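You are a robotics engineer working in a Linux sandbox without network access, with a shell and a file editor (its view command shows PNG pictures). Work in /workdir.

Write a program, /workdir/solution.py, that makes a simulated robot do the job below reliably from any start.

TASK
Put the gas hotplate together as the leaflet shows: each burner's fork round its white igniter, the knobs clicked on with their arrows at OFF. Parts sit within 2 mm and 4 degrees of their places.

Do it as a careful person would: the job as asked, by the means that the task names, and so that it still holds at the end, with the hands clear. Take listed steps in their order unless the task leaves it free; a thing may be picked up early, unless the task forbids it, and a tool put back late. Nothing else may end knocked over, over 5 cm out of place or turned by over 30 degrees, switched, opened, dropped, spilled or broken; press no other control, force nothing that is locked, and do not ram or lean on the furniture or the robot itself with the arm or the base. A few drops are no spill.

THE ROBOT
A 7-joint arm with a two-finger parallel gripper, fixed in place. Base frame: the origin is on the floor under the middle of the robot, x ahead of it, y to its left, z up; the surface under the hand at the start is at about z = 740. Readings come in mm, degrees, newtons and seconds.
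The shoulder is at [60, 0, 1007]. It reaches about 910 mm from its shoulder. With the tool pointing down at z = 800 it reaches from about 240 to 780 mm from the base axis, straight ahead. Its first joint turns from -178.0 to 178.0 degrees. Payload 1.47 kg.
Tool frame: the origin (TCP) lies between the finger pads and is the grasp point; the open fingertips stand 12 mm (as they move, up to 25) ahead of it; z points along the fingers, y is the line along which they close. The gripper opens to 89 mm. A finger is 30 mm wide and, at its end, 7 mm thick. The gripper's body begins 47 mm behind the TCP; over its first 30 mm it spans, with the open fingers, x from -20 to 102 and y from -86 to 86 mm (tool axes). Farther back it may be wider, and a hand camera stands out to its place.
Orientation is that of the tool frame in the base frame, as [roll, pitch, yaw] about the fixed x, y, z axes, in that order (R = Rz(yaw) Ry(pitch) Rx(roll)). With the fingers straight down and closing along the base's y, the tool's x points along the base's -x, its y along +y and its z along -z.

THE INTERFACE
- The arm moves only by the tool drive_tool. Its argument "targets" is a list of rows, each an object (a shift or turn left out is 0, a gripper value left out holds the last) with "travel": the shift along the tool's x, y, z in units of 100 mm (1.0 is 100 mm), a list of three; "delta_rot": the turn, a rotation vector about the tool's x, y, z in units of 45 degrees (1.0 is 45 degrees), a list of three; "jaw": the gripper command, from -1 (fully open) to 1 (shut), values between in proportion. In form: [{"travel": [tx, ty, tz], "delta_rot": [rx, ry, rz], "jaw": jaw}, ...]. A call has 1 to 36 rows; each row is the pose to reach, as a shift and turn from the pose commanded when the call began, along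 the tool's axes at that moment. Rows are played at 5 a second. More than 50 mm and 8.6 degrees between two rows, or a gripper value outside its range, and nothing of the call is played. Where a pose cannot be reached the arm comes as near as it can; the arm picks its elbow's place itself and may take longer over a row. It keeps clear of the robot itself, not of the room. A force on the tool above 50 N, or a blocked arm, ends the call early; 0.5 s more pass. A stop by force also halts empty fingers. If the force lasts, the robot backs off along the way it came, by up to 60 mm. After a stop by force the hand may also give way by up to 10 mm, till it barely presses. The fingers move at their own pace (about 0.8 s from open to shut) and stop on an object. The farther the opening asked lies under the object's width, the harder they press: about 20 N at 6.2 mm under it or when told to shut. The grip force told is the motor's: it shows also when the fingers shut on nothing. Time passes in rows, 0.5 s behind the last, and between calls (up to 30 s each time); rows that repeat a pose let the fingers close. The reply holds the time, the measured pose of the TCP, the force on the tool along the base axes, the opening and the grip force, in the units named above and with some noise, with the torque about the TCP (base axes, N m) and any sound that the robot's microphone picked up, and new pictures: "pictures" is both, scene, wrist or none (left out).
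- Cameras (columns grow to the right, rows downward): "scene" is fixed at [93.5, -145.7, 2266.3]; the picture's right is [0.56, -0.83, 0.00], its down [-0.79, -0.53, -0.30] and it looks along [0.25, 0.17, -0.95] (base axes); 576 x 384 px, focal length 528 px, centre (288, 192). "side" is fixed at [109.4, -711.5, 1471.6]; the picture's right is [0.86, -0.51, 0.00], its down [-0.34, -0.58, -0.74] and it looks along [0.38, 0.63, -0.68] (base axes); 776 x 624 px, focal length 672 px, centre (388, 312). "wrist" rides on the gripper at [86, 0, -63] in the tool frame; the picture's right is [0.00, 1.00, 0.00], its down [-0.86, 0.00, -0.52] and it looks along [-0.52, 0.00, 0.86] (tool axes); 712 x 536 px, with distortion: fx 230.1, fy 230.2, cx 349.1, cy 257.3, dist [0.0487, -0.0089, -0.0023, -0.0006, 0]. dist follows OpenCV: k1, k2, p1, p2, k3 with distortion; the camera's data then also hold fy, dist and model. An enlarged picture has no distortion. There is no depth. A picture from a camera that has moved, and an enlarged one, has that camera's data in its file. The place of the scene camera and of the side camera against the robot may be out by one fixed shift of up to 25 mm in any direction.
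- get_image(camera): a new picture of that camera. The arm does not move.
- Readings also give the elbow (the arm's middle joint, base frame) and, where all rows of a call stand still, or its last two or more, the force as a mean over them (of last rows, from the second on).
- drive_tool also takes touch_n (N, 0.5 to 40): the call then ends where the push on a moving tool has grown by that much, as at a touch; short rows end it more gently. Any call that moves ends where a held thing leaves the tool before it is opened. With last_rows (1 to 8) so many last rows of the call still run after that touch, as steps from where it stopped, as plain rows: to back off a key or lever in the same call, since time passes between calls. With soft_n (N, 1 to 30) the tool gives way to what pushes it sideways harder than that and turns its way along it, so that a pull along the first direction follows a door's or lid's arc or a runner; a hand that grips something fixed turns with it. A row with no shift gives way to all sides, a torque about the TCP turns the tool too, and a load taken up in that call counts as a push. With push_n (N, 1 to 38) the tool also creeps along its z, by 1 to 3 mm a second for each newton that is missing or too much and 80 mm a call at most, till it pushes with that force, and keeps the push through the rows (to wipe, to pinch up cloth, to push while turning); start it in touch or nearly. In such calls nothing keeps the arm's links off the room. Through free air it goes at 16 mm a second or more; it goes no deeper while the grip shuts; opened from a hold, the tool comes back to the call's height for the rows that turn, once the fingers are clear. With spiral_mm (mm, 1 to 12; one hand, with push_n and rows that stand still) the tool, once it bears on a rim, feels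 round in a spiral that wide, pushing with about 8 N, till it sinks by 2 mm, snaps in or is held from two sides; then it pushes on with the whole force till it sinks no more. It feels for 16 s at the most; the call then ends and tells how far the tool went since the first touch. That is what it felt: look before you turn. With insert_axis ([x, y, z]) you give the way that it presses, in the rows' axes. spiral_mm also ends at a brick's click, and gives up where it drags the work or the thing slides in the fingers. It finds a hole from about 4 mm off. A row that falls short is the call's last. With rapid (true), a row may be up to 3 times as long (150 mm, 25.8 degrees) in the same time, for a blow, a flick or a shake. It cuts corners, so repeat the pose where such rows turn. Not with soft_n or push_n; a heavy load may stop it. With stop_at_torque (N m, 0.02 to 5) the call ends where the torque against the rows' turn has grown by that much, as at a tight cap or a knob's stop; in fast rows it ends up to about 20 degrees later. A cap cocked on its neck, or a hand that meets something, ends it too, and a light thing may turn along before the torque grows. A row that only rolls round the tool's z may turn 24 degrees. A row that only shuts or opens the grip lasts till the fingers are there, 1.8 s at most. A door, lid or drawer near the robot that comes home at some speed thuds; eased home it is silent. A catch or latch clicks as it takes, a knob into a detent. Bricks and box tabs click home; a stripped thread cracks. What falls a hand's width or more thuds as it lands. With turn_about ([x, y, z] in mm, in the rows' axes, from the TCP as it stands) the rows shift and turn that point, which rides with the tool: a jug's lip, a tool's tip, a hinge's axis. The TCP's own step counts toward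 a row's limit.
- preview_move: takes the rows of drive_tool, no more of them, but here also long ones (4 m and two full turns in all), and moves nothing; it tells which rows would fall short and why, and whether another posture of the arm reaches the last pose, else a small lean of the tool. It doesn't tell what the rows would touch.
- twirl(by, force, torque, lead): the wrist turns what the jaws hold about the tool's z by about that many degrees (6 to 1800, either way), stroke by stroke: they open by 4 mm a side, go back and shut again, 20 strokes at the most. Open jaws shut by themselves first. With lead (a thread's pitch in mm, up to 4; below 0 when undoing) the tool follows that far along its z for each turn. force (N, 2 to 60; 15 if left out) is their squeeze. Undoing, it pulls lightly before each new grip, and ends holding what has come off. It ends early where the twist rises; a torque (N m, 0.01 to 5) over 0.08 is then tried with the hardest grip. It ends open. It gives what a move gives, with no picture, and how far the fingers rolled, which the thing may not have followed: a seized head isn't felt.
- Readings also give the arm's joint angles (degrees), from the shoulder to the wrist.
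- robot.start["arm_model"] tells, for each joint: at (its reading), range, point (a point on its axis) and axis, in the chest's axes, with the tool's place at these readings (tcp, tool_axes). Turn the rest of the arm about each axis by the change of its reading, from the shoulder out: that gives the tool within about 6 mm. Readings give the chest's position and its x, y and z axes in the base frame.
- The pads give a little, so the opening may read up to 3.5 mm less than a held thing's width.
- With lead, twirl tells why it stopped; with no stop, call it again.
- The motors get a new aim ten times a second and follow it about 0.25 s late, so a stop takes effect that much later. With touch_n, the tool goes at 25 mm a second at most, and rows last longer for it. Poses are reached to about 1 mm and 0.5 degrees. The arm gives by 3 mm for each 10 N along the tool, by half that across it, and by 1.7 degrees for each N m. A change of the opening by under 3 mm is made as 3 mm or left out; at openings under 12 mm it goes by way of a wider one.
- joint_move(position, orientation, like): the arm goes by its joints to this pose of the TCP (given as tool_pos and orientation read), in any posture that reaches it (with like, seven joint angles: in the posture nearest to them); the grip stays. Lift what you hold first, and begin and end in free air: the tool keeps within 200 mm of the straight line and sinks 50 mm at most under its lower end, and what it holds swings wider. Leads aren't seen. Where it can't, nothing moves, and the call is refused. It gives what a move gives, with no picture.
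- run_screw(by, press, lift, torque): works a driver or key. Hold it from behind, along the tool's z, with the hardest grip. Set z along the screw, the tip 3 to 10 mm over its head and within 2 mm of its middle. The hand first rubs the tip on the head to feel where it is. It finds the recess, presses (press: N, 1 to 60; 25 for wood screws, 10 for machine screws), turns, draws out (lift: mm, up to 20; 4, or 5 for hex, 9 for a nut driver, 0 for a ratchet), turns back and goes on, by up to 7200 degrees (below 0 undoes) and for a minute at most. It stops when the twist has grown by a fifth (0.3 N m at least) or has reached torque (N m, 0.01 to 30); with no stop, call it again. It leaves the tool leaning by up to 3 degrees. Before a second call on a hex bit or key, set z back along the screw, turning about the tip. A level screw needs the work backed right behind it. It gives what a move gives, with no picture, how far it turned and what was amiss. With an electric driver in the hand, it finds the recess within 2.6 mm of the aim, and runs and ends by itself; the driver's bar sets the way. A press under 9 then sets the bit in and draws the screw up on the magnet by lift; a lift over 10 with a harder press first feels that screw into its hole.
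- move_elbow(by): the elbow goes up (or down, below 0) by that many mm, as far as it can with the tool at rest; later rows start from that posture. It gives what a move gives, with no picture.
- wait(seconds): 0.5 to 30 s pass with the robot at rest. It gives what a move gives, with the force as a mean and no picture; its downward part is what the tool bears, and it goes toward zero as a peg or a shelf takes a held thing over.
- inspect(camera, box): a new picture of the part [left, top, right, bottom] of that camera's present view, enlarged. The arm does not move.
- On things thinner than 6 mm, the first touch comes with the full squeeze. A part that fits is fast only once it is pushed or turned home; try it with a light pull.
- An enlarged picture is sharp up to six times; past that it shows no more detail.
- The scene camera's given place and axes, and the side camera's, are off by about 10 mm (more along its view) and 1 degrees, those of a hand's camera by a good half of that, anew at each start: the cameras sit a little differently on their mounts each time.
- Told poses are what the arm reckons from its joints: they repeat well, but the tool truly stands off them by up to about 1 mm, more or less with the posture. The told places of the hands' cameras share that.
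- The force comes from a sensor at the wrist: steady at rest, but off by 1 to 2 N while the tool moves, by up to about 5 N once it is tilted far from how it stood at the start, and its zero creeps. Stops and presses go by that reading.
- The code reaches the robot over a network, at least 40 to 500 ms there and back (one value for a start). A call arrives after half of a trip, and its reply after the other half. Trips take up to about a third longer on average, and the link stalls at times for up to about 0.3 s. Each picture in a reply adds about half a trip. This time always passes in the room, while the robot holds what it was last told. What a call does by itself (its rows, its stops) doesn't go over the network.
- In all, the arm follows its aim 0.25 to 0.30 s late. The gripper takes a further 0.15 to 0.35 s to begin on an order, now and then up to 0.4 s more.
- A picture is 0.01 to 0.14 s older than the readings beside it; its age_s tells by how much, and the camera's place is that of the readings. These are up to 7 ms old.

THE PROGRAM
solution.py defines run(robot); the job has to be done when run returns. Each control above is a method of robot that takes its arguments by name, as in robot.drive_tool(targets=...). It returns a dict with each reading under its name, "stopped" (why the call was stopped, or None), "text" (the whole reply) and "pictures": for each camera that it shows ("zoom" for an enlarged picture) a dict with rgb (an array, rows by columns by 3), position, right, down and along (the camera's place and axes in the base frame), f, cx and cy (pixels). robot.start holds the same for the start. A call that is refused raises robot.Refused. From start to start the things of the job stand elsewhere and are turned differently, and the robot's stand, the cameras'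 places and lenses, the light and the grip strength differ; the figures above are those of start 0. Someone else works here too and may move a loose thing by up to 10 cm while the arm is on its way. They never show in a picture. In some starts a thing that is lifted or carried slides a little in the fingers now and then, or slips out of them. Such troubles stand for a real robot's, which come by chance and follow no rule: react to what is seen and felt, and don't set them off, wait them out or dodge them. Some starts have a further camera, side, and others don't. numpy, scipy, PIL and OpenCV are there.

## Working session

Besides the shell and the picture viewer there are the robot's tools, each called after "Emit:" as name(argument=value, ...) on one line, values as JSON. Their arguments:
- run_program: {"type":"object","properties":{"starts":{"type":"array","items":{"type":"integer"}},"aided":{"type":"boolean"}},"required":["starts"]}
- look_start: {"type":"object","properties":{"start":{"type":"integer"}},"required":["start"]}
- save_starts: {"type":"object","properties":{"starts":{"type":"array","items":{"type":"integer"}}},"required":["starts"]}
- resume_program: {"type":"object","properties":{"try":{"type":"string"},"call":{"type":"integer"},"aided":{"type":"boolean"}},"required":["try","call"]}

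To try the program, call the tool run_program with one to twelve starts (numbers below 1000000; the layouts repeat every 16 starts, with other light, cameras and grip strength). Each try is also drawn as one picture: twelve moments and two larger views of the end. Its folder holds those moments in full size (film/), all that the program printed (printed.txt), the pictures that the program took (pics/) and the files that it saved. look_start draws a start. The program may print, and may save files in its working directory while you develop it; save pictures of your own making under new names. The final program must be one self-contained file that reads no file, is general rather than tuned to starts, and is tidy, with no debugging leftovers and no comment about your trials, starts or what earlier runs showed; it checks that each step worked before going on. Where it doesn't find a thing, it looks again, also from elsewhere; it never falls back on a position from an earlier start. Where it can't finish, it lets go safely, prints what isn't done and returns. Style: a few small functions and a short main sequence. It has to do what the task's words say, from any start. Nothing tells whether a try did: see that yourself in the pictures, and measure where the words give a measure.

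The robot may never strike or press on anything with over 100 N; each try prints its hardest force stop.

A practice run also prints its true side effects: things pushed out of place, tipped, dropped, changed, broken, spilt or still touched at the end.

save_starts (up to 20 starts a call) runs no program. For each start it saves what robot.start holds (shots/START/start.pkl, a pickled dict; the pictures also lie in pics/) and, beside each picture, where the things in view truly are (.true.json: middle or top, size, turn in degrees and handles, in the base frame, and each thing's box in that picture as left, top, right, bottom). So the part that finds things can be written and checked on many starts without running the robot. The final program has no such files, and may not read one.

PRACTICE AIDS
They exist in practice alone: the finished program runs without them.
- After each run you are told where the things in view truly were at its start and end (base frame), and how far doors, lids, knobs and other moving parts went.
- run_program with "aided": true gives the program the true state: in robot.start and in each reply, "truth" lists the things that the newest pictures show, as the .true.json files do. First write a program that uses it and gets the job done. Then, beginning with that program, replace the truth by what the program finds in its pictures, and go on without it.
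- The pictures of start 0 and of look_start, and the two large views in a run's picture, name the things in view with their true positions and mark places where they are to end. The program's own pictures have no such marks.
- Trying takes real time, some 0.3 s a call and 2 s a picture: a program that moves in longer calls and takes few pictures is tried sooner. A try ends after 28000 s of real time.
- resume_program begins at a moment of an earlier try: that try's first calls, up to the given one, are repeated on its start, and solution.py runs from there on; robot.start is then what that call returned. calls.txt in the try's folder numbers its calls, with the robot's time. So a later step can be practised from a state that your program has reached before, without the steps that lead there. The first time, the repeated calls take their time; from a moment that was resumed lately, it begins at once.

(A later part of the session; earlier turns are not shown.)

```bash
cd /workdir; cat src/f_job.py src/g_find.py src/g_hunt.py
```

```text
# ---------------------------------------------------------------- moving about

TABLE = 740
CLEARANCE = 16
SAG = 0.13      # a load may droop by this share of its distance from the fingers


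def depth_in(heights, points):
    """How deep points lie under a map of heights."""
    column, row = np.moveaxis(cells(points), -1, 0)
    return heights[row, column] - points[..., 2]


class Job:
    """What is known of the hotplate, its parts and the table, and what the hand holds."""

    def __init__(self, robot):
        self.arm = Arm(robot)
        self.eye = Eye(robot, self.arm)
        self.parts = leaflet_parts()
        self.base = None        # the hotplate's pose
        self.floor = TABLE
        self.table = self.leaflet = np.zeros(MAP.shape[:2])
        self.load = None        # the part in the fingers
        self.held = None        # its pose in the tool frame
        self.random = np.random.default_rng(0)

    def seat(self, part):
        return self.base @ frame(*part.seat)

    def nearest_seat(self, part):
        """The part's seat, turned as nearly like the part as its shape allows."""
        turn = heading(inv(self.seat(part)) @ part.pose)
        return self.seat(part) @ spin(turn - wrap(turn, part.period) if part.period else turn)

    def is_within(self, part, shift, turn):
        """Whether a part lies level on its seat, within this shift and turn."""
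        error = values_of(inv(self.nearest_seat(part)) @ part.pose)
        return norm(error[:2]) < shift and abs(error[2]) < 2.5 and norm(error[3:5]) < 3 and abs(error[5]) < turn

    def is_at_seat(self, part, pose):
        return norm((pose - self.seat(part))[:3, 3]) < 10

    def on_table(self, points):
        column, row = np.moveaxis(cells(points), -1, 0)
        return self.table[row, column].all()

    def hotplate_cells(self):
        return cells(apply(self.base, np.c_[OUTLINE, np.zeros(4)]))

    def heights(self, margin, leave_out=()):
        """A map of how high things stand within a margin of each place."""
        if self.base is None:
            return np.full(MAP.shape[:2], TABLE + DECK + 100.0)
        heights = np.full(MAP.shape[:2], self.floor, np.float32)
        cv2.fillConvexPoly(heights, self.hotplate_cells(), self.floor + DECK)
        fittings = [(*at, top) for places, top in ((IGNITERS, 37), ([LARGE, SMALL] + STEMS, 18), (SOCKETS, 6)) for at in places]
        points = np.vstack([apply(self.base, fittings)] + [apply(part.pose, part.points) for part in self.parts
                                                           if part.pose is not None and part not in leave_out])
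        np.maximum.at(heights, tuple(cells(points).T[::-1]), points[:, 2])
        round_patch = cv2.getStructuringElement(cv2.MORPH_ELLIPSE, (2 * (margin // CELL) + 1,) * 2)
        return np.maximum(cv2.dilate(heights, round_patch), self.floor + self.leaflet)


def swing_room(job):
    """How much higher than other loads the load is kept over the hotplate: a grate may yet swing down."""
    return max(60 - 1.3 * lean(job.arm.pose @ job.held), 0) if job.load.period == 90 else 0


def travel(job, goal, opening=None):
    """Takes the hand, with what it holds, up, over everything on the way and within reach, and down to the goal."""
    arm = job.arm
    points, heights = hand_points(max(arm.width, opening or 0)), job.heights(24, [job.load])
    if job.load:
        load = apply(job.held, job.load.points)
        points = np.vstack([points, load + SAG * norm(load[:, :2], axis=1, keepdims=True) * UP])
        heights += swing_room(job) * (heights - job.leaflet > job.floor + DECK - 1)
    path = np.array([arm.aim] + arm.path(goal, 28))
    apart = abs(np.subtract.outer(np.arange(len(path)), np.arange(len(path))))
    wrists = wrist_of(raised(path, 50))
    inward = np.max(1.2 * (norm(wrists, axis=1) - 625) - 12 * apart, axis=1).clip(0, 12 * apart[[0, -1]].min(axis=0))
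    path[:, :2, 3] -= inward[:, None] * unit(wrists[:, :2])
    needs = np.maximum(depth_in(heights, apply(path, points)).max(axis=1) + CLEARANCE, 0)
    lifts = np.max(needs - 25 * np.maximum(apart - 1, 0), axis=1)
    path = [raised(pose, lift) for pose, lift in zip(path, lifts)]
    arm.insist(arm.follow(between(arm.aim, path[0], 25) + path + between(path[-1], goal, 25) + [goal] * 2, opening))


def untwist(job):
    """Goes up into free air, and there back to the arm's plain posture."""
    angle = np.radians(bearing(job.arm.aim))
    rest = SHOULDER + (420 * np.cos(angle), 420 * np.sin(angle), 60)
    travel(job, frame(*rest - job.arm.aim[:3, 3]) @ job.arm.aim)
    job.arm.untwist(hand_pose(rest))


# ---------------------------------------------------------------- looking

SURE = 1.1      # one picture is proof enough that a part is seated, if it shows it this near its seat


def look_over_table(job, offset):
    side = np.sign(bearing(job.arm.pose)) or 1
    views = []
    for angle in np.radians(np.array([50, 25, 0, -25, -50]) * side + offset):
        travel(job, hand_pose(SHOULDER + (420 * np.cos(angle), 420 * np.sin(angle), 55), 0, 35), WIDEST)
        views.append(job.eye.look())
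    return views


def look_at(job, spot, points, distance, rolls):
    """Pictures of some points from above a spot, one for each roll of the hand."""
    tilts, farther = np.reshape(np.meshgrid(TILTS, (0, 60, 120, 200)), (2, -1))
    poses = np.array([[hand_pose(spot, 0, tilt) @ spin(roll) @ frame(-25, 0, -distance - more) for roll in rolls]
                      for tilt, more in zip(tilts, farther)])
    views = []
    for pose in poses[np.argmin(strain(poses).max(axis=1) + 0.5 * tilts + farther)]:
        travel(job, pose, WIDEST)
        views.append(job.eye.look(points))
    return views


def square(spot, reach):
    return spot + reach * np.array([(x, y, 0) for x in (-1, 1) for y in (-1, 1)])


def look_round(job, spot, reach, distance):
    """Pictures from three sides of all that lies within reach of a spot."""
    return look_at(job, spot, square(spot, reach), distance, [-65, 0, 65] if wrist_roll(job.arm.aim) < 0 else [65, 0, -65])


def measure_hotplate(job, views):
    """Finds the hotplate and calibrates the hand camera on it."""
    base = find_hotplate(views, TABLE + DECK)
    middle, views = apply(base, [np.r_[np.add(LARGE, SMALL) / 2, 0]])[0], []
    for roll, tilt, height in ((0, 32, 160), (-110, 0, 140), (-55, -20, 150), (0, 0, 130), (55, -20, 150), (110, 20, 150)):
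        travel(job, hand_pose(middle + height * UP, roll, tilt))
        views.append(job.eye.look(extent(PLATE_EDGES, base, 15)))
    base, quality = calibrate(job.eye, views, base)
    if quality < 0.7:
        raise Trouble("the hotplate could not be measured")
    job.base, job.floor = base, base[2, 3] - DECK


def check_hotplate(job):
    """Measures the hotplate again by its sockets and stems. If it has been shifted, so has all that sits on it."""
    fittings, views = apply(job.base, np.insert(SOCKETS + STEMS, 2, 0, axis=1)), []
    for (at, _), roll in zip(PLATES, (-60, 60)):
        spot = apply(job.base, [(at[0], -40, 0)])[0]
        travel(job, hand_pose(spot + 170 * UP, roll), WIDEST)
        views += [job.eye.look(square(fitting, 30)) for fitting in fittings if norm(fitting - spot) < 175]
    middle = frame(*np.mean(SOCKETS + STEMS, axis=0))
    base, quality = max((fit(FITTING_EDGES, views, job.base, (size, size, 0, 0, 0, size / 4), middle) for size in (2, 9)),
                        key=lambda found: found[1])
    if quality > 0.3 and norm(apply(base @ inv(job.base), fittings) - fittings, axis=1).max() > 0.9:
        for part in job.parts:
            if part.done:
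                part.pose = base @ inv(job.base) @ part.pose
        job.base = base


def find_parts(job, views):
    """Notes where the loose parts lie on the table, largest first."""
    job.table, job.leaflet = table_and_leaflet(views, job.base)
    free = job.table.copy()
    for part in sorted(job.parts, key=lambda part: -part.radii[1]):
        part.pose = find_part(part, views, job.floor, free)
        part.lost = part.pose is None
        if not part.lost and part.period != 90:
            cv2.circle(free, cells(part.pose[:3, 3]), int(part.radii[1] + 6) // CELL, 0, -1)


def best_fit(part, views, guesses, spreads, pivot=np.eye(4), least=0.33):
    """The pose that the pictures confirm best, of those near the guesses. Earlier spreads are preferred."""
    fits = [(*fit(part.shape, views, guess, spread, pivot), rank) for guess in guesses for rank, spread in enumerate(spreads)]
    pose, quality, _ = max(fits, key=lambda found: found[1] - 0.04 * found[2])
    if quality < least:
        raise Trouble(f"the {part.name} is not where it should be")
    return pose


def levelled(part, pose):
    """A pose turned about the part's middle till it is level, top up or top down."""
    level = spin(heading(pose)) @ frame(0, 0, 0, 0, 180 * (lean(pose) > 90))
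    return frame(*(pose @ part.middle)[:3, 3]) @ level @ inv(part.middle)


def grounded(job, part, pose, reach):
    """A pose brought on to the table or the hotplate's top, if it is within reach of one."""
    height = apply(pose, part.points)[:, 2].min() - job.floor
    gap = min(height, height - DECK, key=abs)
    return raised(pose, -gap) if abs(gap) < reach or height < 0 else pose


def settled(job, part, pose):
    """A measured pose brought to rest: no deeper than the part's seat, or level and on the ground where it is nearly so."""
    if job.is_at_seat(part, pose):
        sunk = (job.seat(part) - pose)[2, 3]
        return raised(pose, sunk) if 0 < sunk < 4 else pose
    level = levelled(part, pose)
    points = apply(level, part.points)
    is_level = abs(points - apply(pose, part.points)).max() < 2.5 or points[:, 2].min() < job.floor
    return grounded(job, part, level if is_level else pose, 4)


def measure(job, part, *spreads):
    """Takes a picture of a part that lies about where it is thought to, and notes its true pose."""
    view = job.eye.look(extent(part.shape, part.pose, 16))
    part.pose = best_fit(part, [view], [part.pose], spreads)


def measure_turn(job, part):
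    """Looks at a part from above to see how it is turned."""
    views = look_at(job, part.pose[:3, 3], extent(part.shape, part.pose, 26), 125, [0])
    part.pose = best_fit(part, views, [part.pose @ spin(turn) for turn in range(0, 360, 24)], [(4, 4, 0.3, 0, 0, 10)])


def measure_seated(job, part, view):
    """Notes the true pose of a part that should be on its seat. In doubt, it is looked at from three sides."""
    guess, turn = part.pose, 2 * bool(part.period)
    spreads = (1.5, 1.5, 1.5, 2, 2, turn), (4, 4, 2.5, 6, 6, 2 * turn)
    with suppress(Trouble):
        part.pose = settled(job, part, best_fit(part, [view], [guess], spreads, least=0.42))
        if job.is_within(part, SURE, 2):
            return
    views = look_round(job, (guess @ part.middle)[:3, 3], part.radii[1] + 10, 130)
    part.pose = settled(job, part, best_fit(part, views, [guess], spreads))


def measure_load(job):
    """Notes how the part sits in the fingers; it may have slid or swung in them."""
    part = job.load
    view = job.eye.look(extent(part.shape, job.arm.pose @ job.held, 14))
    turn = 2 if part.period else 0.5
    spreads = (2, 0.7, 1.5, 2, 4, turn), (3, 0.7, 5, 6, 6, turn), (3, 0.7, 3, 2, 16, turn)
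    swings = (0, -44, -22, 22, 44) if part.period == 90 else (0,)
    guesses = [view.tool @ job.held @ pinch(job) @ frame(0, 0, 0, 0, swing) @ inv(pinch(job)) for swing in swings]
    job.held = inv(view.tool) @ best_fit(part, [view], guesses, spreads, pinch(job))


def pinch(job):
    """Where the pads press on the load, as a pose in its frame."""
    return inv(job.held) @ frame(0, 0, tip_depth(job.arm.width) - 8)


# ---------------------------------------------------------------- hunting for a part that may lie anyhow

def colour_layers(job, part, views):
    """For each picture an image of two layers: where the part's colour shows, and where anything can show.

    The colour counts less on other things that are known to have it."""
    deck = np.mgrid[-120:340:3, -194:116:3, 0:1].reshape(3, -1).T
    deck, depth = apply(job.base, deck), deck_depth(deck[:, :2])
    known = [deck[depth < (-1 if part.colour == "black" else -99)]]
    known += [apply(other.pose, other.points) for other in job.parts
              if other.colour == part.colour and other is not part and not other.lost]
    layers = []
    for view in views:
        colours = cv2.GaussianBlur(view.rgb, (0, 0), 0.7) / np.float32(view.table_colour)
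        layer = tints(colours)[part.colour] * (1 - 0.6 * view.covered(np.vstack(known)))
        bare = deck[None, depth > 10][:, ::9]
        if part.colour == "white" and view.shows(bare).sum() > 50:
            blueness = (colours[..., 2] - colours[..., 1]) / (colours[..., 2] + colours[..., 1] + 0.1)
            layer *= ramp(blueness - np.percentile(view.sample(blueness, bare)[view.shows(bare)], 40), 0.012, 0.035)
        layers.append(np.float32(np.dstack([layer, np.ones_like(layer)]) * view.unhidden()[..., None]))
    return layers


def likeness(part, poses, views, layers, scale):
    """For each pose, how well the part's colour fills its outline in the pictures, and ends there all round."""
    random = np.random.default_rng(0)
    outline = random.permutation(part.shape[part.shape[:, 5, 1] == BOTH])[:48]
    outline = outline[np.argsort(np.arctan2(outline[:, 0, 0], outline[:, 0, 1]))]
    face = apply(poses, random.permutation(part.face_points)[:32])
    total = 0
    for view, layer in zip(views, layers):
        rays = poses[:, :3, 3] - view.camera[:3, 3]
        pixel = np.median(norm(rays, axis=1)) / view.focal
        half = max(scale, 1.3 * pixel)
        layer = cv2.GaussianBlur(layer, (0, 0), 0.5 * half / pixel)
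        points, across, _ = view.edges(outline, poses)
        fill, inner, outer = (view.sample(layer, at) for at in (face, points - half * across, points + half * across))
        strength = view.contrast(points, across, 0, half)
        edge = strength / (strength + 40)
        rim = np.sqrt(inner[..., 0] * edge) * np.maximum(outer[..., 1] - outer[..., 0], edge * outer[..., 1])
        all_round = np.prod(rim.reshape(len(poses), 6, -1).mean(axis=2) + 0.1, axis=1) ** (1 / 6) - 0.1
        breadth = np.minimum(abs(np.sum(unit(rays) * poses[:, :3, 2], axis=1)) + part.face / part.radii[1] / 2, 1)
        total = total + (np.sqrt(fill[..., 0].mean(axis=1) * breadth) * np.maximum(all_round, 0)) ** 1.5
    return total ** (1 / 1.5)


def resting(part, poses, heights, where):
    """Near 1 for poses within a map in which a part neither floats nor sticks in other things."""
    column, row = cells((poses @ part.middle)[:, :3, 3]).T
    depth = depth_in(heights, apply(poses, part.points[::len(part.points) // 90]))
    floats, sticks = np.maximum(-depth.max(axis=1) - 4, 0), np.mean(np.clip(depth - 3, 0, 15), axis=1)
    return where[row, column] / (1 + (floats / 12) ** 2 + (sticks / 3) ** 2)


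def first_guesses(part, views, layers, heights, where, random):
    """Poses that bring some point of a part to where its colour shows. Most lie about flat, either way up."""
    spots = np.c_[MAP[where], heights[where]][random.integers(np.count_nonzero(where), size=(600, 600))]
    spots[..., 2] += random.uniform(size=(600, 600)) ** 2 * (part.radii[1] * 1.5 + 20)
    seen = np.sum([view.sample(layer, spots) for view, layer in zip(views, layers)], axis=0).reshape(-1, 2)
    odds = np.float64(seen[:, 0] / (seen[:, 1] + 1)) ** 4 + 1e-12
    count = 16000
    spots = random.choice(spots.reshape(-1, 3), count, p=odds / odds.sum())
    tips = random.choice([0, 0, 0, 180, 180], count) + random.normal(size=count) * random.choice([2, 25, 60], count)
    poses = np.tile(np.eye(4), (count, 1, 1))
    angles = np.c_[random.uniform(0, 360, count), tips, random.uniform(0, 360, count)]
    poses[:, :3, :3] = Rotation.from_euler("zxz", angles, degrees=True).as_matrix()
    poses[:, :3, 3] = spots - apply(poses, random.choice(part.face_points, (count, 1)))[:, 0]
    return poses


def distinct(part, poses, scores, count):
    """The best of these poses, but few that are alike, or that crowd in one place."""
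    order = np.argsort(-scores)
    middles = (poses @ part.middle)[:, :2, 3] / np.sqrt(part.radii[1])
    kinds = np.c_[middles / 2, poses[:, :3, 2] * 0.9].round()
    order = order[np.sort(np.unique(kinds[order], axis=0, return_index=True)[1])[:1000]]
    crowd = np.tril(norm(middles[order] - middles[order, None], axis=-1) < 5).sum(axis=1)
    return order[np.argsort(-scores[order] / (crowd + 6))[:count]]


def hunt(job, part, views, where):
    """The likeliest poses of a part within a map, best first, by random trials that close in."""
    layers, heights = colour_layers(job, part, views), job.heights(2, [part])
    poses = first_guesses(part, views, layers, heights, where, job.random)
    for step, count in ((1, 300), (0.8, 200), (0.6, 120), (0.5, 80), (0.4, 50), (0.3, 30), (0.2, 20), (0.12, 20), (0, 20)):
        size = step * np.sqrt(part.radii[1])
        scores = likeness(part, poses, views, layers, np.clip(size, 1, 4)) * resting(part, poses, heights, where)
        best = distinct(part, poses, scores, count)
        if step == 0:
            return poses[best], scores[best]
        moves = job.random.normal(size=(4000, 6)) * size * np.r_[1, 1, 1, [70 / part.radii[1]] * 3]
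        moves[:, 5] *= job.random.choice([1, 8], 4000)
        moves[:len(best)] = 0
        poses = poses[best][np.arange(4000) % len(best)] @ part.middle @ frames(moves) @ inv(part.middle)


def teeth(part, view, pose):
    """How clearly a flame ring's teeth show where they should; 1 if they face away."""
    facing = unit(view.camera[:3, 3] - pose[:3, 3]) @ pose[:3, 2]
    angle, radius = np.radians(np.arange(0, 360, 0.5)), part.radii[1] - 1
    rim = apply(pose, [np.c_[radius * np.cos(angle), radius * np.sin(angle), 0 * angle + part.face - 3 * (1 - facing)]])
    ripple = abs(np.fft.rfft(np.log(view.colours(rim)[0, :, 0] + 20)))[11:60].max() / 360
    return np.clip(ripple / 0.06, 0.3, 3) if facing > -0.5 else 1


def support(part, views, pose):
    """By how much the edges that the pictures confirm outweigh the others. A flame ring's teeth count as well."""
    _, _, offsets, weights = map(np.concatenate, zip(*[edge_offsets(part.shape, view, pose, 0.8) for view in views]))
    total = np.sum(weights * (abs(offsets) < 0.4) - 0.3)
    return total * np.mean([teeth(part, view, pose) for view in views]) if part.colour == "brass" else total


def identify(job, part, views, where):
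    """A part's pose from close pictures, whichever way up and round it lies, and how sure that is."""
    spread = (2.5, 2.5, 2.5, 6, 6, 8 * bool(part.period))
    waist = frame(0, 0, np.mean(part.shape[part.shape[:, 5, 1] == BOTH, :4, 2]))
    flip = waist @ frame(0, 0, 0, 0, 180) @ inv(waist)
    layers, heights = colour_layers(job, part, views), job.heights(2, [part])

    def rated(guesses):
        poses, qualities = map(np.array, zip(*[fit(part.shape, views, guess, spread, part.middle) for guess in guesses]))
        ratings = qualities * np.sqrt(likeness(part, poses, views, layers, 1) * resting(part, poses, heights, where))
        return poses[ratings.argmax()], ratings.max()

    guesses = hunt(job, part, views, where)[0][:4]
    pose, _ = rated([*guesses, *guesses @ flip, guesses[0] if part.pose is None else part.pose])
    turns = range(0, 360, 20) if part.period == 360 else [0]
    sides = [rated([guess @ spin(turn) for guess in (side, grounded(job, part, levelled(part, side), 7)) for turn in turns])
             for side in (pose, pose @ flip)]
    return max(sides, key=lambda found: support(part, views, found[0]) * (1 + 0.1 * found[0][2, 2]))


def likely_spots(job, part, views, where):
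    """Three places at which a part may lie, well apart if there are so many."""
    spots = []
    for spot in (hunt(job, part, views, where)[0] @ part.middle)[:, :3, 3]:
        if all(norm(spot - other) > part.radii[1] / 2 + 25 for other in spots):
            spots.append(spot)
    return (spots * 3)[:3]


def spots_to_search(job, part, where):
    """Places to look at for a lost part: where it was last, round there, then all over the table.

    Each comes with the rating that the best find so far must have to end the search."""
    if part.pose is not None:
        spot = (part.pose @ part.middle)[:3, 3]
        spot[2] += min(depth_in(job.heights(30, [part]), spot) + part.face / 2, 0)
        yield spot, 0.55
        with suppress(Trouble):
            views = look_round(job, np.r_[spot[:2], job.floor + DECK / 2], part.radii[1] + 170, 210)
            yield from zip(likely_spots(job, part, views, where), (0.5, 0.5, 0.45))
    for enough in (0.38, 0.31, 0.24):
        views = look_over_table(job, job.random.uniform(-12, 12))
        yield from zip(likely_spots(job, part, views, where), (0.5, 0.5, enough))


def find_again(job, part):
    """Looks for a lost part and measures it, however it lies."""
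    where = cv2.erode(cv2.fillConvexPoly(job.table.copy(), job.hotplate_cells(), 1), np.ones((5, 5))) > 0
    finds, reach = [(None, 0)], part.radii[1]
    for spot, enough in spots_to_search(job, part, where):
        near = where & (norm(MAP - spot[:2], axis=-1) < reach + 50)
        if near.any():
            with suppress(Trouble):
                finds.append(identify(job, part, look_round(job, spot, reach + 25, 125), near))
        pose, rating = max(finds, key=lambda found: found[1])
        if rating > enough:
            part.pose, part.lost = settled(job, part, pose), False
            return
    part.steps += 10        # so long a search is not worth many repeats
    raise Trouble(f"the {part.name} is not to be seen")
```

```bash
cd /workdir; cat src/h_handle.py src/i_main.py
```

```text
# ---------------------------------------------------------------- handling the parts

PLAY = 10        # the fingers open this much wider than a part
EMPTY = 0.7      # under this opening they hold nothing


def clash(job, tools, width, leave_out):
    """How much the open hand, at these poses, runs into other things or comes near them."""
    spots = apply(tools, hand_points(width + PLAY))
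    return sum(weight * np.clip(depth_in(job.heights(margin, leave_out), spots) + 2, 0, 10).sum(axis=-1)
               for margin, weight in ((4, 1), (12, 0.1)))


def grip_costs(job, part, tools, width, leave_out):
    """How awkward tool poses are for taking or leaving a part. Each mishap adds some chance to the choice."""
    costs = strain(tools) + strain(raised(tools, 70)) + clash(job, tools, width, leave_out) + 0.03 * abs(wrist_roll(tools))
    return costs + job.random.uniform(0, 2 * max(part.steps - 3, 0), costs.shape)


def plan(job, part, start, end, lifted=True):
    """The grip that suits the arm best at both ends of a move, the part's pose at the end, and the cost.

    Knobs, and parts that are held off their middle, are lifted only with the fingers about upright."""
    options = raised(grips(part), part.gap * job.is_at_seat(part, start))
    stack = [other for other in job.parts if other.done and other.seat[:2] == part.seat[:2]]
    taking = grip_costs(job, part, start @ options, part.width, [part])
    putting = grip_costs(job, part, end @ options, part.width, stack + [part])
    total = taking[:, None] + putting + 0.7 * TILTS
    if lifted and (any(part.hold[:2]) or part.colour == "red"):
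        total += TILTS ** 2 / (2 if part.period == 90 else 6)
    if part.period == 360 or not lifted:
        total[~np.eye(len(taking), dtype=bool)] = np.inf
    first, last, side, tilt = np.unravel_index(total.argmin(), total.shape)
    grip, end_grip = options[[first, last], side, tilt]
    return grip, end @ end_grip @ inv(grip), total.min()


def drawn_back(tool, by):
    """A tool pose moved upward in the plane of the pads."""
    return frame(*by * unit(UP - tool[:3, 1] * tool[2, 1])) @ tool


def pick_up(job, part, grip, width):
    arm, turn = job.arm, 3 * bool(part.period)
    travel(job, drawn_back(part.pose @ grip, 60), width + PLAY)
    measure(job, part, (3, 3, 0.5, 0, 0, turn), (12, 12, 0.5, 0, 0, 3 * turn))
    tool = part.pose @ grip
    if not (arm.go(drawn_back(tool, 24), step=20) and arm.go(tool, step=3, touch_n=5)):
        if norm((arm.pose - tool)[:3, 3]) > 2.5:
            raise Trouble(f"the fingers met something on their way to the {part.name}")
        arm.go(raised(arm.aim, 1.5))
    arm.set_fingers(0)
    if not max(width - 4.5, EMPTY) < arm.width < width + 4:
        raise Trouble(f"the fingers did not close on the {part.name}")
    job.load, job.held, arm.heard = part, inv(arm.pose) @ part.pose, ""


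def lift_clear(job):
    """Lifts a wide load, watching how it sags, until all of it hangs free."""
    heights = job.heights(6, [job.load])
    for _ in range(4):
        job.arm.insist(job.arm.go(raised(job.arm.aim, 45), step=10))
        measure_load(job)
        if depth_in(heights, apply(job.arm.pose @ job.held, job.load.points)).max() < -8:
            return


def let_go(job):
    """Opens the fingers and draws them clear: upward, or backward from a part that will topple towards them."""
    arm = job.arm
    opening, clear = max(arm.width + (job.load.release if job.load else 7), 14), drawn_back(arm.aim, 60)
    if job.load:
        job.load.pose = arm.pose @ job.held
        if lean(job.load.pose) > 30 and arm.width > EMPTY and job.load.period != 90:
            opening, clear = arm.width + 20, arm.aim @ frame(0, 0, -80)
    job.load = None
    arm.set_fingers(opening)
    arm.follow(between(arm.aim, clear, 12) + [clear] * 2)


def headroom(job, tools):
    """By how much the hand, drawn back or not, and the forearm, which lies low behind a level hand, clear all things."""
    hand = hand_points(WIDEST)
    hand = depth_in(job.heights(20, [job.load]), apply(tools, np.vstack([hand, hand[-125:] - 80 * UP])))
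    forearm = SHOULDER + wrist_of(tools)[:, None] * np.linspace(1, 0.5, 6)[:, None] - 60 * UP
    return -np.hstack([hand, depth_in(job.heights(110, [job.load]), forearm)]).max(axis=1)


def free_place(job):
    """The tool's pose for leaving the load on a free spot of the table, as nearly upright as the hand allows."""
    part, count = job.load, 6000
    room = cv2.distanceTransform(np.uint8(job.table & (job.heights(0, [part]) < job.floor + 1)), cv2.DIST_L2, 3) * CELL
    odds = np.minimum(np.float64(room), part.radii[1] + 50).ravel() ** 4
    spots = job.random.choice(len(odds), count, p=odds / odds.sum())
    middles = np.insert(MAP.reshape(-1, 2)[spots], 2, job.floor, axis=1)
    rolls, tilts = job.random.uniform((-130, -20), (130, 85), (count, 2)).T
    tools = np.array(list(map(hand_pose, middles, rolls, tilts)))
    tools[:, :3, 3] += middles - (tools @ job.held @ part.middle)[:, :3, 3]
    load = apply(tools @ job.held, part.points[::5])
    lifts = np.maximum(depth_in(job.heights(6, [part]), load).max(axis=1), 2 - headroom(job, tools))
    tools[:, 2, 3] += lifts
    drops = load[..., 2].min(axis=1) + lifts - job.floor
    cramp = np.maximum(part.radii[1] + 70 - room.ravel()[spots], 0)
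    leans = lean(tools @ job.held)
    costs = leans + 3 * np.maximum(leans - 68, 0) + drops + cramp / 2
    return tools[np.argmin(costs + strain(tools) + strain(raised(tools, 120)))]


def put_down(job):
    """Puts what is still in the fingers on the table, and lets go."""
    arm = job.arm
    if job.load and arm.width > EMPTY:
        way = 200
        with suppress(Trouble):
            travel(job, raised(free_place(job), 100))
            arm.raise_elbow()
            arm.insist(arm.go(raised(arm.aim, CLEARANCE - 100), step=12))
            way = CLEARANCE + 2
        if arm.width > EMPTY:
            arm.go(raised(arm.aim, -way), step=3, touch_n=4)
    let_go(job)


def turning_grip(job, part):
    """The grip on a part's waist from which the hand can best turn it upright."""
    width, tilts = part.waist[3], np.radians(range(-20, 66, 5))
    choices = []
    for aside, bite in ((-8, 2), (0, 3), (8, 2), (-7, 5), (0, 6), (7, 5), (0, 9)):
        options = waist_grips(part, aside, bite)
        lowest = apply(part.pose @ options, hand_points(width + PLAY))[..., 2].min(axis=1)
        options = options[(lean(part.pose @ options) > 120) & (lowest > job.floor + 0.5)]
        inside = apply(inv(options), part.points)
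        fouling = sum(np.all((inside > low) & (inside < high), axis=-1).sum(axis=1) for low, high in hand_boxes(width + PLAY / 2))
        upright = np.clip(options[:, 2, :3] @ [np.sin(tilts), 0 * tilts, -np.cos(tilts)], -1, 1).max(axis=1)
        costs = grip_costs(job, part, part.pose @ options, width, [part]) + 10 * fouling + np.degrees(np.arccos(upright))
        choices += zip(costs - 2 * bite, options)
    if not choices:
        raise Trouble(f"the {part.name} offers no hold")
    return min(choices, key=lambda choice: choice[0])[1]


def lies_badly(job, part):
    """Whether a part lies so that its usual hold cannot well be taken."""
    return lean(part.pose) > 50 or (part.radii[1] < 60 and clash(job, part.pose @ grips(part), part.width, [part]).min() > 100)


def set_aside(job, part):
    """Takes a part, however it lies, and lays it on the table with its top up, or nearer to that."""
    if lies_badly(job, part):
        pick_up(job, part, turning_grip(job, part), part.waist[3])
    else:
        pick_up(job, part, plan(job, part, part.pose, job.seat(part))[0], part.width)
    if part.radii[1] > 60:
        lift_clear(job)
    put_down(job)
    part.lost = True


def handy_place(job, part):
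    """A place to which the part can slide freely, and from which it is easily taken to its seat."""
    heights, outline = job.heights(14, [part]), part.points * (1, 1, 0)
    shifts = [(0, 0)] + [way * np.array([np.cos(angle), np.sin(angle)]) for way in (40, 80, 120, 160, 200)
                         for angle in np.radians(bearing(part.pose) + 180 + np.array([-40, -20, 0, 20, 40]))]
    places = []
    for shift in shifts:
        swept = apply(np.array([frame(*share * np.array(shift)) for share in np.linspace(0.2, 1, 6)]) @ part.pose, outline)
        if not any(shift) or (depth_in(heights, swept).max() < 4 and job.on_table(swept)):
            places += [frame(*shift) @ part.pose @ spin(turn) for turn in ((0, 90) if part.colour == "red" else (0,))]
    return min(places, key=lambda place: plan(job, part, place, job.seat(part))[2] + 0.1 * norm(place[:2, 3] - part.pose[:2, 3]))


def make_handy(job, part):
    """Slides a part nearer, or turns it, if the arm cannot well take it to its seat as it lies on the table."""
    if part.pose[2, 3] > job.floor + 4 or lean(part.pose) > 4 or plan(job, part, part.pose, job.seat(part))[2] < 50:
        return
    place = handy_place(job, part)
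    if not np.allclose(place, part.pose):
        grip, place, _ = plan(job, part, part.pose, place, lifted=False)
        pick_up(job, part, grip, part.width)
        job.arm.follow(job.arm.path(raised(place, 1) @ inv(job.held), 10))
        let_go(job)
        measure(job, part, (4, 4, 0.5, 0, 0, 4 * bool(part.period)))


def landing(job, place, share=1):
    """The load's pose as it first meets its place: a grate may hang askew, and then lands on its far feet."""
    if job.load.period != 90:
        return place
    pose, side = job.arm.pose @ job.held, np.round(unit(pinch(job)[:2, 3]))
    sag = np.degrees(np.arcsin(pose[2, :2] @ side))
    feet = frame(*-side * (job.load.radii[1] + 1), 4)
    return place @ feet @ frame(0, 0, 0, *share * sag * np.cross([*side, 0], UP)) @ inv(feet)


def swing_level(job, place):
    """Sets a hanging grate's far feet into their sockets, then lowers its near side while it turns in the fingers."""
    arm, shares = job.arm, np.linspace(1, 0, 16)
    poses = np.array([landing(job, place, share) for share in shares])
    spots = (poses @ pinch(job))[:, :3, 3]
    tool = poses[0] @ inv(job.held)
    arm.go(raised(tool, -2), step=2, touch_n=3)
    slack = np.clip(arm.aim[2, 3] - tool[2, 3], 0, 3)
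    tools = np.array([frame(*spot - spots[0] + share * slack * UP) @ tool for spot, share in zip(spots, shares)])
    arm.follow(tools, touch_n=18)
    reached = norm(tools[:, :3, 3] - arm.pose[:3, 3], axis=1).argmin()
    job.held = inv(tools[reached]) @ poses[reached]


def offset_from(job, place):
    """How far the load is beside a place, and how far over it."""
    shift = (inv(place) @ job.arm.pose @ job.held)[:3, 3]
    return norm(shift[:2]), shift[2] - job.load.gap


def lower_on_to(job, place):
    """Lowers the load from over its place, by touch. Tells whether it has come to bear there."""
    arm = job.arm
    if arm.touches(raised(landing(job, place), job.load.entry + 2) @ inv(job.held), step=5, touch_n=8):
        return False
    if lean(landing(job, place)) > 2.5:
        swing_level(job, place)
        if lean(landing(job, place)) > 5:
            return False
    if arm.touches(raised(place, -4) @ inv(job.held), step=2, touch_n=4) and offset_from(job, place)[1] > 4:
        arm.play([arm.aim] * 2, push_n=6, spiral_mm=3, insert_axis=(-UP @ arm.aim[:3, :3]).tolist())
    if arm.width < EMPTY:
        raise Trouble(f"the {job.load.name} slipped out")
    return max(offset_from(job, place)) < 4 or "snap" in arm.heard


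def carry_to(job, place):
    part, part.clicked = job.load, False
    for attempt in range(3):
        if part.radii[1] > 60 and (attempt == 0 or part.period == 90):
            lift_clear(job)
        travel(job, raised(landing(job, place), part.entry + 16 + 1.3 * swing_room(job)) @ inv(job.held))
        measure_load(job)
        if lower_on_to(job, place):
            return
    raise Trouble(f"the {part.name} does not go on to its seat")


def press_home(job):
    arm = job.arm
    for force in (30, 40):
        arm.go(raised(arm.aim, -24), step=2, touch_n=force)
        job.load.clicked |= "snap" in arm.heard
        if job.load.clicked:
            return
    raise Trouble("the knob does not click on")


# ---------------------------------------------------------------- the job

MOST_STEPS = 25


def is_seated(job, part):
    """A part is held to less than the allowed 2 mm while it is still easy to better."""
    if part.colour == "red":
        return part.clicked and job.is_within(part, 3, 3)
    grated = any(other.done and other.period == 90 and other.seat[:2] == part.seat[:2] for other in job.parts)
    return job.is_within(part, min(1.15 + 0.15 * part.steps + grated, 2), 3)


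def is_covered(job, part):
    return np.mean(depth_in(job.heights(2, [part]), apply(part.pose, part.face_points)) > 2) > 0.3


def review(job):
    """Looks whether the parts that show on the hotplate are still on their seats."""
    for part in sorted(job.parts, key=lambda part: part.seat[1::-1]):
        if part.done and not is_covered(job, part):
            view, = look_at(job, (part.pose @ part.middle)[:3, 3], extent(part.shape, part.pose, 16), 130, [0])
            try:
                measure_seated(job, part, view)
            except Trouble:
                part.lost = True
            part.done = not part.lost and is_seated(job, part)


def in_the_way(job, part):
    """The later parts that have to come off before a part can be brought on to its seat."""
    if part.lost:
        return []
    later = [other for other in job.parts[job.parts.index(part) + 1:] if other.pose is not None]
    if job.is_within(part, 4, 12) and not is_covered(job, part):
        later = [other for other in later if other.period == 90]
    return [other for other in later if other.pose[2, 3] > job.floor + DECK / 2
            and norm((other.pose - job.seat(part))[:2, 3]) < other.radii[1] + part.radii[1]]


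def put_on(job, part):
    """Takes a part to its seat, or shifts it there if it is nearly there; then measures where it has come to rest."""
    nearly = job.is_within(part, 4, 12)
    if not nearly:
        make_handy(job, part)
    grip, place, _ = plan(job, part, part.pose, job.nearest_seat(part) if nearly else job.seat(part), lifted=not nearly)
    pick_up(job, part, grip, part.width)
    if nearly:
        job.arm.go(place @ inv(job.held), step=1, touch_n=8)
    else:
        carry_to(job, place)
    if part.colour == "red":
        press_home(job)
    let_go(job)
    part.pose = place
    measure_seated(job, part, job.eye.look(extent(part.shape, place, 16)))


def advance(job, part, blocks):
    """One step with a part: finding it, taking it out of the way, turning it upright or putting it on."""
    if job.arm.is_twisted() or part.lost:
        untwist(job)
    if part.period == 360 and part.steps == 1 and not part.lost:
        measure_turn(job, part)
    if part.lost:
        check_hotplate(job)
        find_again(job, part)
        review(job)
    elif blocks or (lies_badly(job, part) and not job.is_within(part, 4, 12)):
        set_aside(job, part)
    else:
        put_on(job, part)
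    part.done = not part.lost and is_seated(job, part)


def assemble(job, parts):
    """Works on the first of these parts that is not on its seat, until there is none."""
    while part := next((part for part in parts if not part.done), None):
        blockers = in_the_way(job, part)
        part = [part, *blockers][-1]
        part.steps, part.done = part.steps + 1, False
        if part.steps > MOST_STEPS:
            raise Trouble(f"the {part.name} could not be put on")
        try:
            advance(job, part, bool(blockers))
            if all(part.done for part in parts):
                review(job)
        except Trouble as trouble:
            print(f"Trying again: {trouble}")
            part.lost, part.done = True, False
            put_down(job)


def survey(job):
    for offset in (0, 12, -12):
        with suppress(Trouble):
            views = look_over_table(job, offset)
            measure_hotplate(job, views)
            return find_parts(job, views)
    raise Trouble("the hotplate was not found")


def run(robot):
    job = Job(robot)
    try:
        survey(job)
        assemble(job, job.parts[:10])       # the burners are checked before the grates cover them
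        assemble(job, job.parts)
        print("The hotplate is put together.")
    except Trouble as trouble:
        print(f"Stopped: {trouble}. Not in place:", ", ".join(part.name for part in job.parts if not part.done))
    with suppress(Trouble):
        put_down(job)
```

```bash
cd /workdir; cat dbg/log.py; cat rec.sh; cat gr.sh; cat lg.sh; ls runs | tail -40
```

```text
import pickle, traceback
np.set_printoptions(precision=1,suppress=True,linewidth=200)
_G=globals(); _L=[]; _T=[]; _J=[None]; _ctx=['']
def _say(*a): _T.append(' '.join(str(x) for x in a))
def _wrap(name,after=None,tag=True):
    if name not in _G: return
    f=_G[name]
    def g(*a,**k):
        old=_ctx[0]
        if tag: _ctx[0]=name
        try: r=f(*a,**k)
        except Trouble as t:
            if not hasattr(t,'said'): t.said=1; _say('!!',name,t)
            raise
        finally: _ctx[0]=old
        if after: after(r,*a,**k)
        return r
    _G[name]=g
_look=Eye.look
class _Spy:
    def __init__(s,r): s.r=r; s.last={}
    def __getattr__(s,k): return getattr(s.r,k)
    def inspect(s,**k):
        s.last=s.r.inspect(**k); return s.last
def _true(pose,name):
    t=[t for t in _L[-1]['truth'] or [] if t['name']==name]
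    if not t: return None,None
    h={'drip':7,'large burner body':15.6,'small burner body':14.5,'crown':10.5,'flame ring':8.5,'disc':7,'cap':7,'grate':33.8,'knob':13.6}
    c=apply(pose,[(0,-6.05*('body' in name),[v for k,v in h.items() if k in name][0])])[0]
    return min(t,key=lambda t:norm(c-t['centre'])),c
def _truth(pose,name):
    t,c=_true(pose,name); tilt=np.degrees(np.arccos(np.clip(pose[2,2],-1,1)))
    if not t: return 'tilt %.0f'%tilt
    return 'ERR %s tilt %.0f/%s'%(c-t['centre'],tilt,t.get('tilt'))+(' yaw %.1f'%wrap(heading(pose)-t['yaw'],90) if any(k in name for k in('body','knob','grate')) else '')
def look(self,points=None):
    v=_look(self,points); v.n=len(_L); j=_J[0]
    _L.append(dict(tag=_ctx[0],jpg=cv2.imencode('.png',v.rgb.astype(np.uint8))[1],focal=v.focal,centre=v.centre,tool=v.tool,width=v.width,told=self.told_mount,mount=self.mount,fits=[],truth=self.robot.last.get('truth'),time=self.robot.last.get('time'),
       base=j.base if j else None,part=_J[1] if len(_J)>1 else None,table_colour=v.table_colour,parts=[(p.pose,p.done,p.lost) for p in j.parts] if j else None,index=_J[2] if j else None,held=j.held if j else None))
    return v
Eye.look=look
_fit=fit
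def fit(shape,views,pose,spread,pivot=np.eye(4)):
    r=_fit(shape,views,pose,spread,pivot); _L[views[-1].n]['fits'].append(dict(views=len(views),prior=pose,pose=r[0],q=r[1],spread=spread,pivot=pivot,n=len(shape))); return r
def _best(pose,name):
    f=min(_L[-1]['fits'],key=lambda f:norm(f['pose']-pose)); _L[-1]['chosen']=f
    return '#%d q%.2f s%g d%s'%(len(_L)-1,f['q'],max(f['spread'][:5]),values_of(inv(f['prior']@f['pivot'])@f['pose']@f['pivot']))+' '+_truth(pose,name)
_play=Arm.play
def play(self,poses,opening=None,**o):
    ok=_play(self,poses,opening,**o); r=self.reply
    extra={k:v for k,v in r.items() if k not in('stopped','text','time','tool_pos','orientation','ft_force','torque','width','gripper_force','joint angles','elbow','chest position','chest axes','pictures','truth')}
    extra={k:v for k,v in extra.items() if not k.startswith(('joints allow','mean','stopped in','stops so'))}
    st=(r['stopped'] or '').replace('stopped in row','@').replace(': the force on the tool changed by as much as was asked',' TOUCH').split('; the commanded')[0]
    _say('   .',_ctx[0],len(poses),{k:v for k,v in o.items() if k!='insert_axis'} or '',opening,'ok' if ok else 'NO',r['tool_pos'],'e',self.pose[:3,3]-poses[-1][:3,3],'F',r['ft_force'],'w',r['width'],'G',r['gripper_force'],'J',np.round(r['joint angles']).astype(int),st,extra or '','t',r['time'])
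    return ok
Arm.play=play
_re=Arm.raise_elbow
def _re2(self):
    e=self.reply['elbow']; _re(self); _say('  elbow',e,self.reply['elbow'],np.round(self.reply['joint angles']),self.reply['stopped'],self.pose[:3,3]-self.aim[:3,3])
Arm.raise_elbow=_re2
_wrap('best_fit',lambda r,p,*a,**k:_say('  fit',_ctx[0],p.name if _ctx[0]=='review' else '',_best(r,p.name),r[:3,3]),False)
_wrap('plan',lambda r,j,p,s,*a,**k:_ctx[0]=='put_on' and _say('  plan tilt %.0f roll %.0f -> %.0f cost %.0f'%(180-lean(r[0]),wrist_roll(s@r[0]),wrist_roll(r[1]@r[0]),r[2]),k or ''),False)
_wrap('handy_place',lambda r,j,p:_say('  handy',r[:2,3]-p.pose[:2,3],'%.0f'%wrap(heading(r)-heading(p.pose))))
_wrap('carry_to',lambda r,j,p,*a:_say('  down',values_of(inv(p)@j.arm.pose@j.held)))
_wrap('put_on',lambda r,j,p:_say('  seated',is_seated(j,p),values_of(inv(j.nearest_seat(p))@p.pose)))
_wrap('untwist',lambda r,j:_say('  untwist',np.round(j.arm.reply['joint angles']),j.arm.reply['stopped']))
_wrap('identify',lambda r,j,p,*a:_say('  cand #%d'%(len(_L)-1),r[0][:3,3],'r %.2f'%r[1],_truth(r[0],p.name)))
_wrap('find_again',lambda r,j,p:_say('  REFOUND #%d'%(len(_L)-1),p.pose[:3,3],_truth(p.pose,p.name)))
_wrap('measure_hotplate',lambda r,j,*a:_say('base',values_of(j.base),values_of(inv(j.eye.told_mount)@j.eye.mount)))
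_wrap('check_hotplate',lambda r,j:_say('  hotplate',values_of(j.base),[('%.2f'%f['q'],values_of(inv(f['prior']@f['pivot'])@f['pose']@f['pivot'])[[0,1,5]]) for f in _L[-1]['fits']]))
_wrap('review',lambda r,j:_say('  REVIEW open:',[p.name for p in j.parts[:max([k for k,p in enumerate(j.parts) if p.steps])+1] if not p.done]))
_wrap('turning_grip',lambda r,j,p:_say('  TURN grip tool lean %.0f roll %.0f'%(180-lean(p.pose@r),wrist_roll(p.pose@r))))
_wrap('free_place',lambda r,j:_say('  ASIDE',r[:3,3],'tool %.0f roll %.0f part lean %.0f drop %.0f'%(180-lean(r),wrist_roll(r),lean(r@j.held),apply(r@j.held,j.load.points)[:,2].min()-j.floor)))
_wrap('find_parts',lambda r,j,*a:_say('found',[None if p.pose is None else p.pose[:2,3].round().astype(int).tolist() for p in j.parts]))
for _n in('travel','pick_up','let_go','press_home','look_over_table','make_handy','measure','measure_turn','measure_load','swing_level','put_down','lift_clear','set_aside'): _wrap(_n)
_advance=advance
def advance(j,p,b):
    if _J[2:]!=[j.parts.index(p)]: _say('==',p.name)
    _J[:]=[j,p.name,j.parts.index(p)]; return _advance(j,p,b)
_run=run
def run(robot):
    try: _run(_Spy(robot))
    except Exception: print(traceback.format_exc()); _say(traceback.format_exc())
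    pickle.dump(_L,open('log.pkl','wb')); open('log.txt','w').write('\n'.join(_T)+'\n')
#!/bin/bash
for d in runs/$1*; do echo "--- $d"; grep -E "^==|DROP|REFOUND|!!|SKIP|seated|TURN|ASIDE|REVIEW|Trace|Error" $d/log.txt | grep -v "on purpose" | grep -v 'REVIEW open: \[\]' | sed -E -e 's/ +/ /g' -e 's/REFOUND (#[0-9]+) \[ ?([0-9-]+)[^ ]* ([0-9-]+)[^ ]* ([0-9]+)[^]]*\] ERR/F\1(\2,\3,\4)/' -e 's/DROP at \[[^]]*\]/D/' -e 's/ASIDE \[[^]]*\]/A/' -e 's/TURN grip tool lean/T/' -e 's/ seated True.*/ OK/' -e 's/ seated False/ BAD/' -e 's/the arm did not get to its goal: //' -e 's/; the commanded.*//' -e 's/SKIPPED.*/SKIP/' -e 's/the (large|small|inner|black|red) [a-z]+( (ring|body|crown|disc|cap|knob))? //' -e 's/stopped in row/@/' -e 's/: the held thing left the tool/ slip/' -e 's/ yaw [0-9.-]+//' -e "s/REVIEW open: /R/" -e "s/'//g" | tr -d '\n' | sed 's/==/\n/g' | grep -vE "^ [a-z ]+ OK$" | cut -c1-${2:-600}; done
for d in "$@"; do [ -f $d/log.txt ] || continue; echo -n "${d: -3} "; awk '/^== (large|small) grate/{f=1; printf " |%s", substr($2,1,1)} /^== (red|inner|black|large [dbf]|small [dbf])/{f=0} f&&/pick_up 3 /{match($0,/ G [0-9.]+/); printf " G%s", substr($0,RSTART+3,RLENGTH-3)} f&&/fit measure_load/{match($0,/tilt [0-9]+\/[0-9]+/); s=substr($0,RSTART+5,RLENGTH-5); sub(/.*\//,"",s); printf " %s",s} f&&/\. travel .* w [0-9]\./{printf " >"} f&&/!!/{printf " !"}' $d/log.txt; echo; done
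#!/bin/bash
# lg.sh RUNDIR_PREFIX 'from' 'to'
awk "/$2/{f=1} f{print} f&&/$3/&&!/$2/{exit}" runs/$1*/log.txt | sed -e 's/ J \[[^]]*\]//' -e 's/  */ /g' -e "s/'//g" | cut -c1-${4:-230}
021_start203
021_start204
021_start205
021_start206
021_start207
021_start208
021_start209
021_start210
021_start211
022_start212
022_start213
022_start214
022_start215
022_start216
022_start217
022_start218
022_start219
022_start220
022_start221
022_start222
022_start223
023_start224
023_start225
023_start226
023_start227
023_start228
023_start229
023_start230
023_start231
024_start229
025_start210
025_start215
025_start221
025_start229
025_start232
025_start233
025_start234
025_start235
025_start236
025_start237
```

```bash
cd /workdir; grep -n "" runs/025_start221/log.txt | cut -c1-200 | sed -n '1,400p' | grep -n -i -E "grate|cap|Trouble|review" | head -120
```

```text
74:74:  fit review large drip ring #37 q0.70 s2 d[-0.2 -0.2  0.7  0.3 -1.  -0. ] ERR [-0.3 -0.8  1.3] tilt 1/0 [499.8 146.2 801.3]
76:76:  fit review small drip ring #38 q0.72 s2 d[ 0.2 -0.1  0.6  0.3 -0.7 -0. ] ERR [ 0.3 -0.3  1.4] tilt 1/0 [499.3 -88.3 801.4]
77:77:  REVIEW open: ['large burner body']
177:177:== black ring cap
220:220:  fit review large drip ring #66 q0.64 s2 d[ 0.2 -0.1 -0.4 -0.1 -0.   0. ] ERR [-0.2 -1.   0.9] tilt 1/0 [499.9 146.  800.9]
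222:222:  fit review inner burner disc #67 q0.94 s2 d[-0.9  0.8 -1.  -0.3 -0.  -0. ] ERR [-0.1 -0.6  0.1] tilt 0/0 [499.9 146.3 840.1]
224:224:  fit review black ring cap #68 q0.81 s2 d[ 0.1  0.1 -1.  -0.1  0.1 -0. ] ERR [-0.1 -0.3  0.1] tilt 0/0 [500.8 145.8 836.1]
226:226:  fit review small drip ring #69 q0.70 s2 d[-0.3 -0.3 -0.7 -0.1  0.   0. ] ERR [ 0.2 -0.7  0.6] tilt 1/0 [499.3 -88.7 800.6]
228:228:  fit review small burner disc #70 q0.88 s2 d[-0.1  0.3 -1.  -0.  -0.1  0. ] ERR [-0.6 -0.8  0.1] tilt 0/0 [499.4 -88.8 836.1]
229:229:  REVIEW open: []
230:230:== large grate
272:272:!! carry_to the large grate does not go on to its seat
291:291:  fit review large drip ring #98 q0.64 s2 d[-0.3  0.4  0.3  0.1 -0.1 -0. ] ERR [-0.4 -0.5  1.2] tilt 1/0 [499.7 146.4 801.2]
293:293:  fit review inner burner disc #99 q0.93 s2 d[ 0.1  0.3 -0.8 -0.1  0.2  0. ] ERR [ 0.2 -0.5  0.2] tilt 0/0 [500.2 146.5 840.2]
295:295:  fit review black ring cap #100 q0.79 s2 d[ 1.   1.2 -0.6 -0.2 -0.1  0. ] ERR [ 0.5 -0.5  0.5] tilt 0/0 [499.5 146.5 836.5]
297:297:  fit review small drip ring #101 q0.69 s2 d[0.4 0.  0.4 0.1 0.  0. ] ERR [ 0.5 -0.5  1.1] tilt 1/0 [499.6 -88.5 801.1]
299:299:  fit review small burner disc #102 q0.89 s2 d[ 0.1 -0.1 -0.8 -0.1 -0.1  0. ] ERR [-0.5 -0.7  0.3] tilt 0/0 [499.6 -88.7 836.3]
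300:300:  REVIEW open: ['large grate']
333:333:== small grate
355:355:  fit review large drip ring #128 q0.61 s2 d[ 0.5 -0.2 -0.1  0.1  0.5  0. ] ERR [ 0.  -0.9  1.1] tilt 1/0 [500.1 146.1 801.1]
357:357:  fit review inner burner disc #129 q0.96 s2 d[ 1.  -0.4 -1.   0.2  0.1  0. ] ERR [-0.1 -0.3  0.1] tilt 0/0 [500.8 145.6 840.1]
359:359:  fit review black ring cap #130 q0.71 s2 d[-0.2  1.2 -0.7  0.  -0.   0. ] ERR [ 0.3 -0.9  0.4] tilt 0/0 [498.3 146.1 836.4]
363:363:  fit review black ring cap #133 q0.70 s2 d[-0.1  1.3 -1.   0.5  0.3  0. ] ERR [ 0.3 -0.7  0.1] tilt 0/0 [498.2 146.2 836.1]
365:365:  fit review large grate #134 q0.83 s2 d[ 0.3  0.3 -0.3  0.   0.  -0. ] ERR [ 0.2 -0.3  0.2] tilt 0/0 yaw -0.2 [500.2 145.8 800.4]
367:367:  fit review small drip ring #135 q0.69 s2 d[ 0.  -0.  -0.1 -0.1 -0.  -0. ] ERR [ 0.5 -0.5  1. ] tilt 1/0 [499.6 -88.5 801. ]
369:369:  fit review small burner disc #136 q0.90 s2 d[ 0.1  0.  -0.9  0.1 -0.  -0. ] ERR [-0.4 -0.6  0.2] tilt 0/0 [499.6 -88.6 836.2]
370:370:  REVIEW open: ['black ring cap', 'small grate']
371:371:== large grate
386:386:== black ring cap
392:392:!! pick_up the fingers met something on their way to the black ring cap
```

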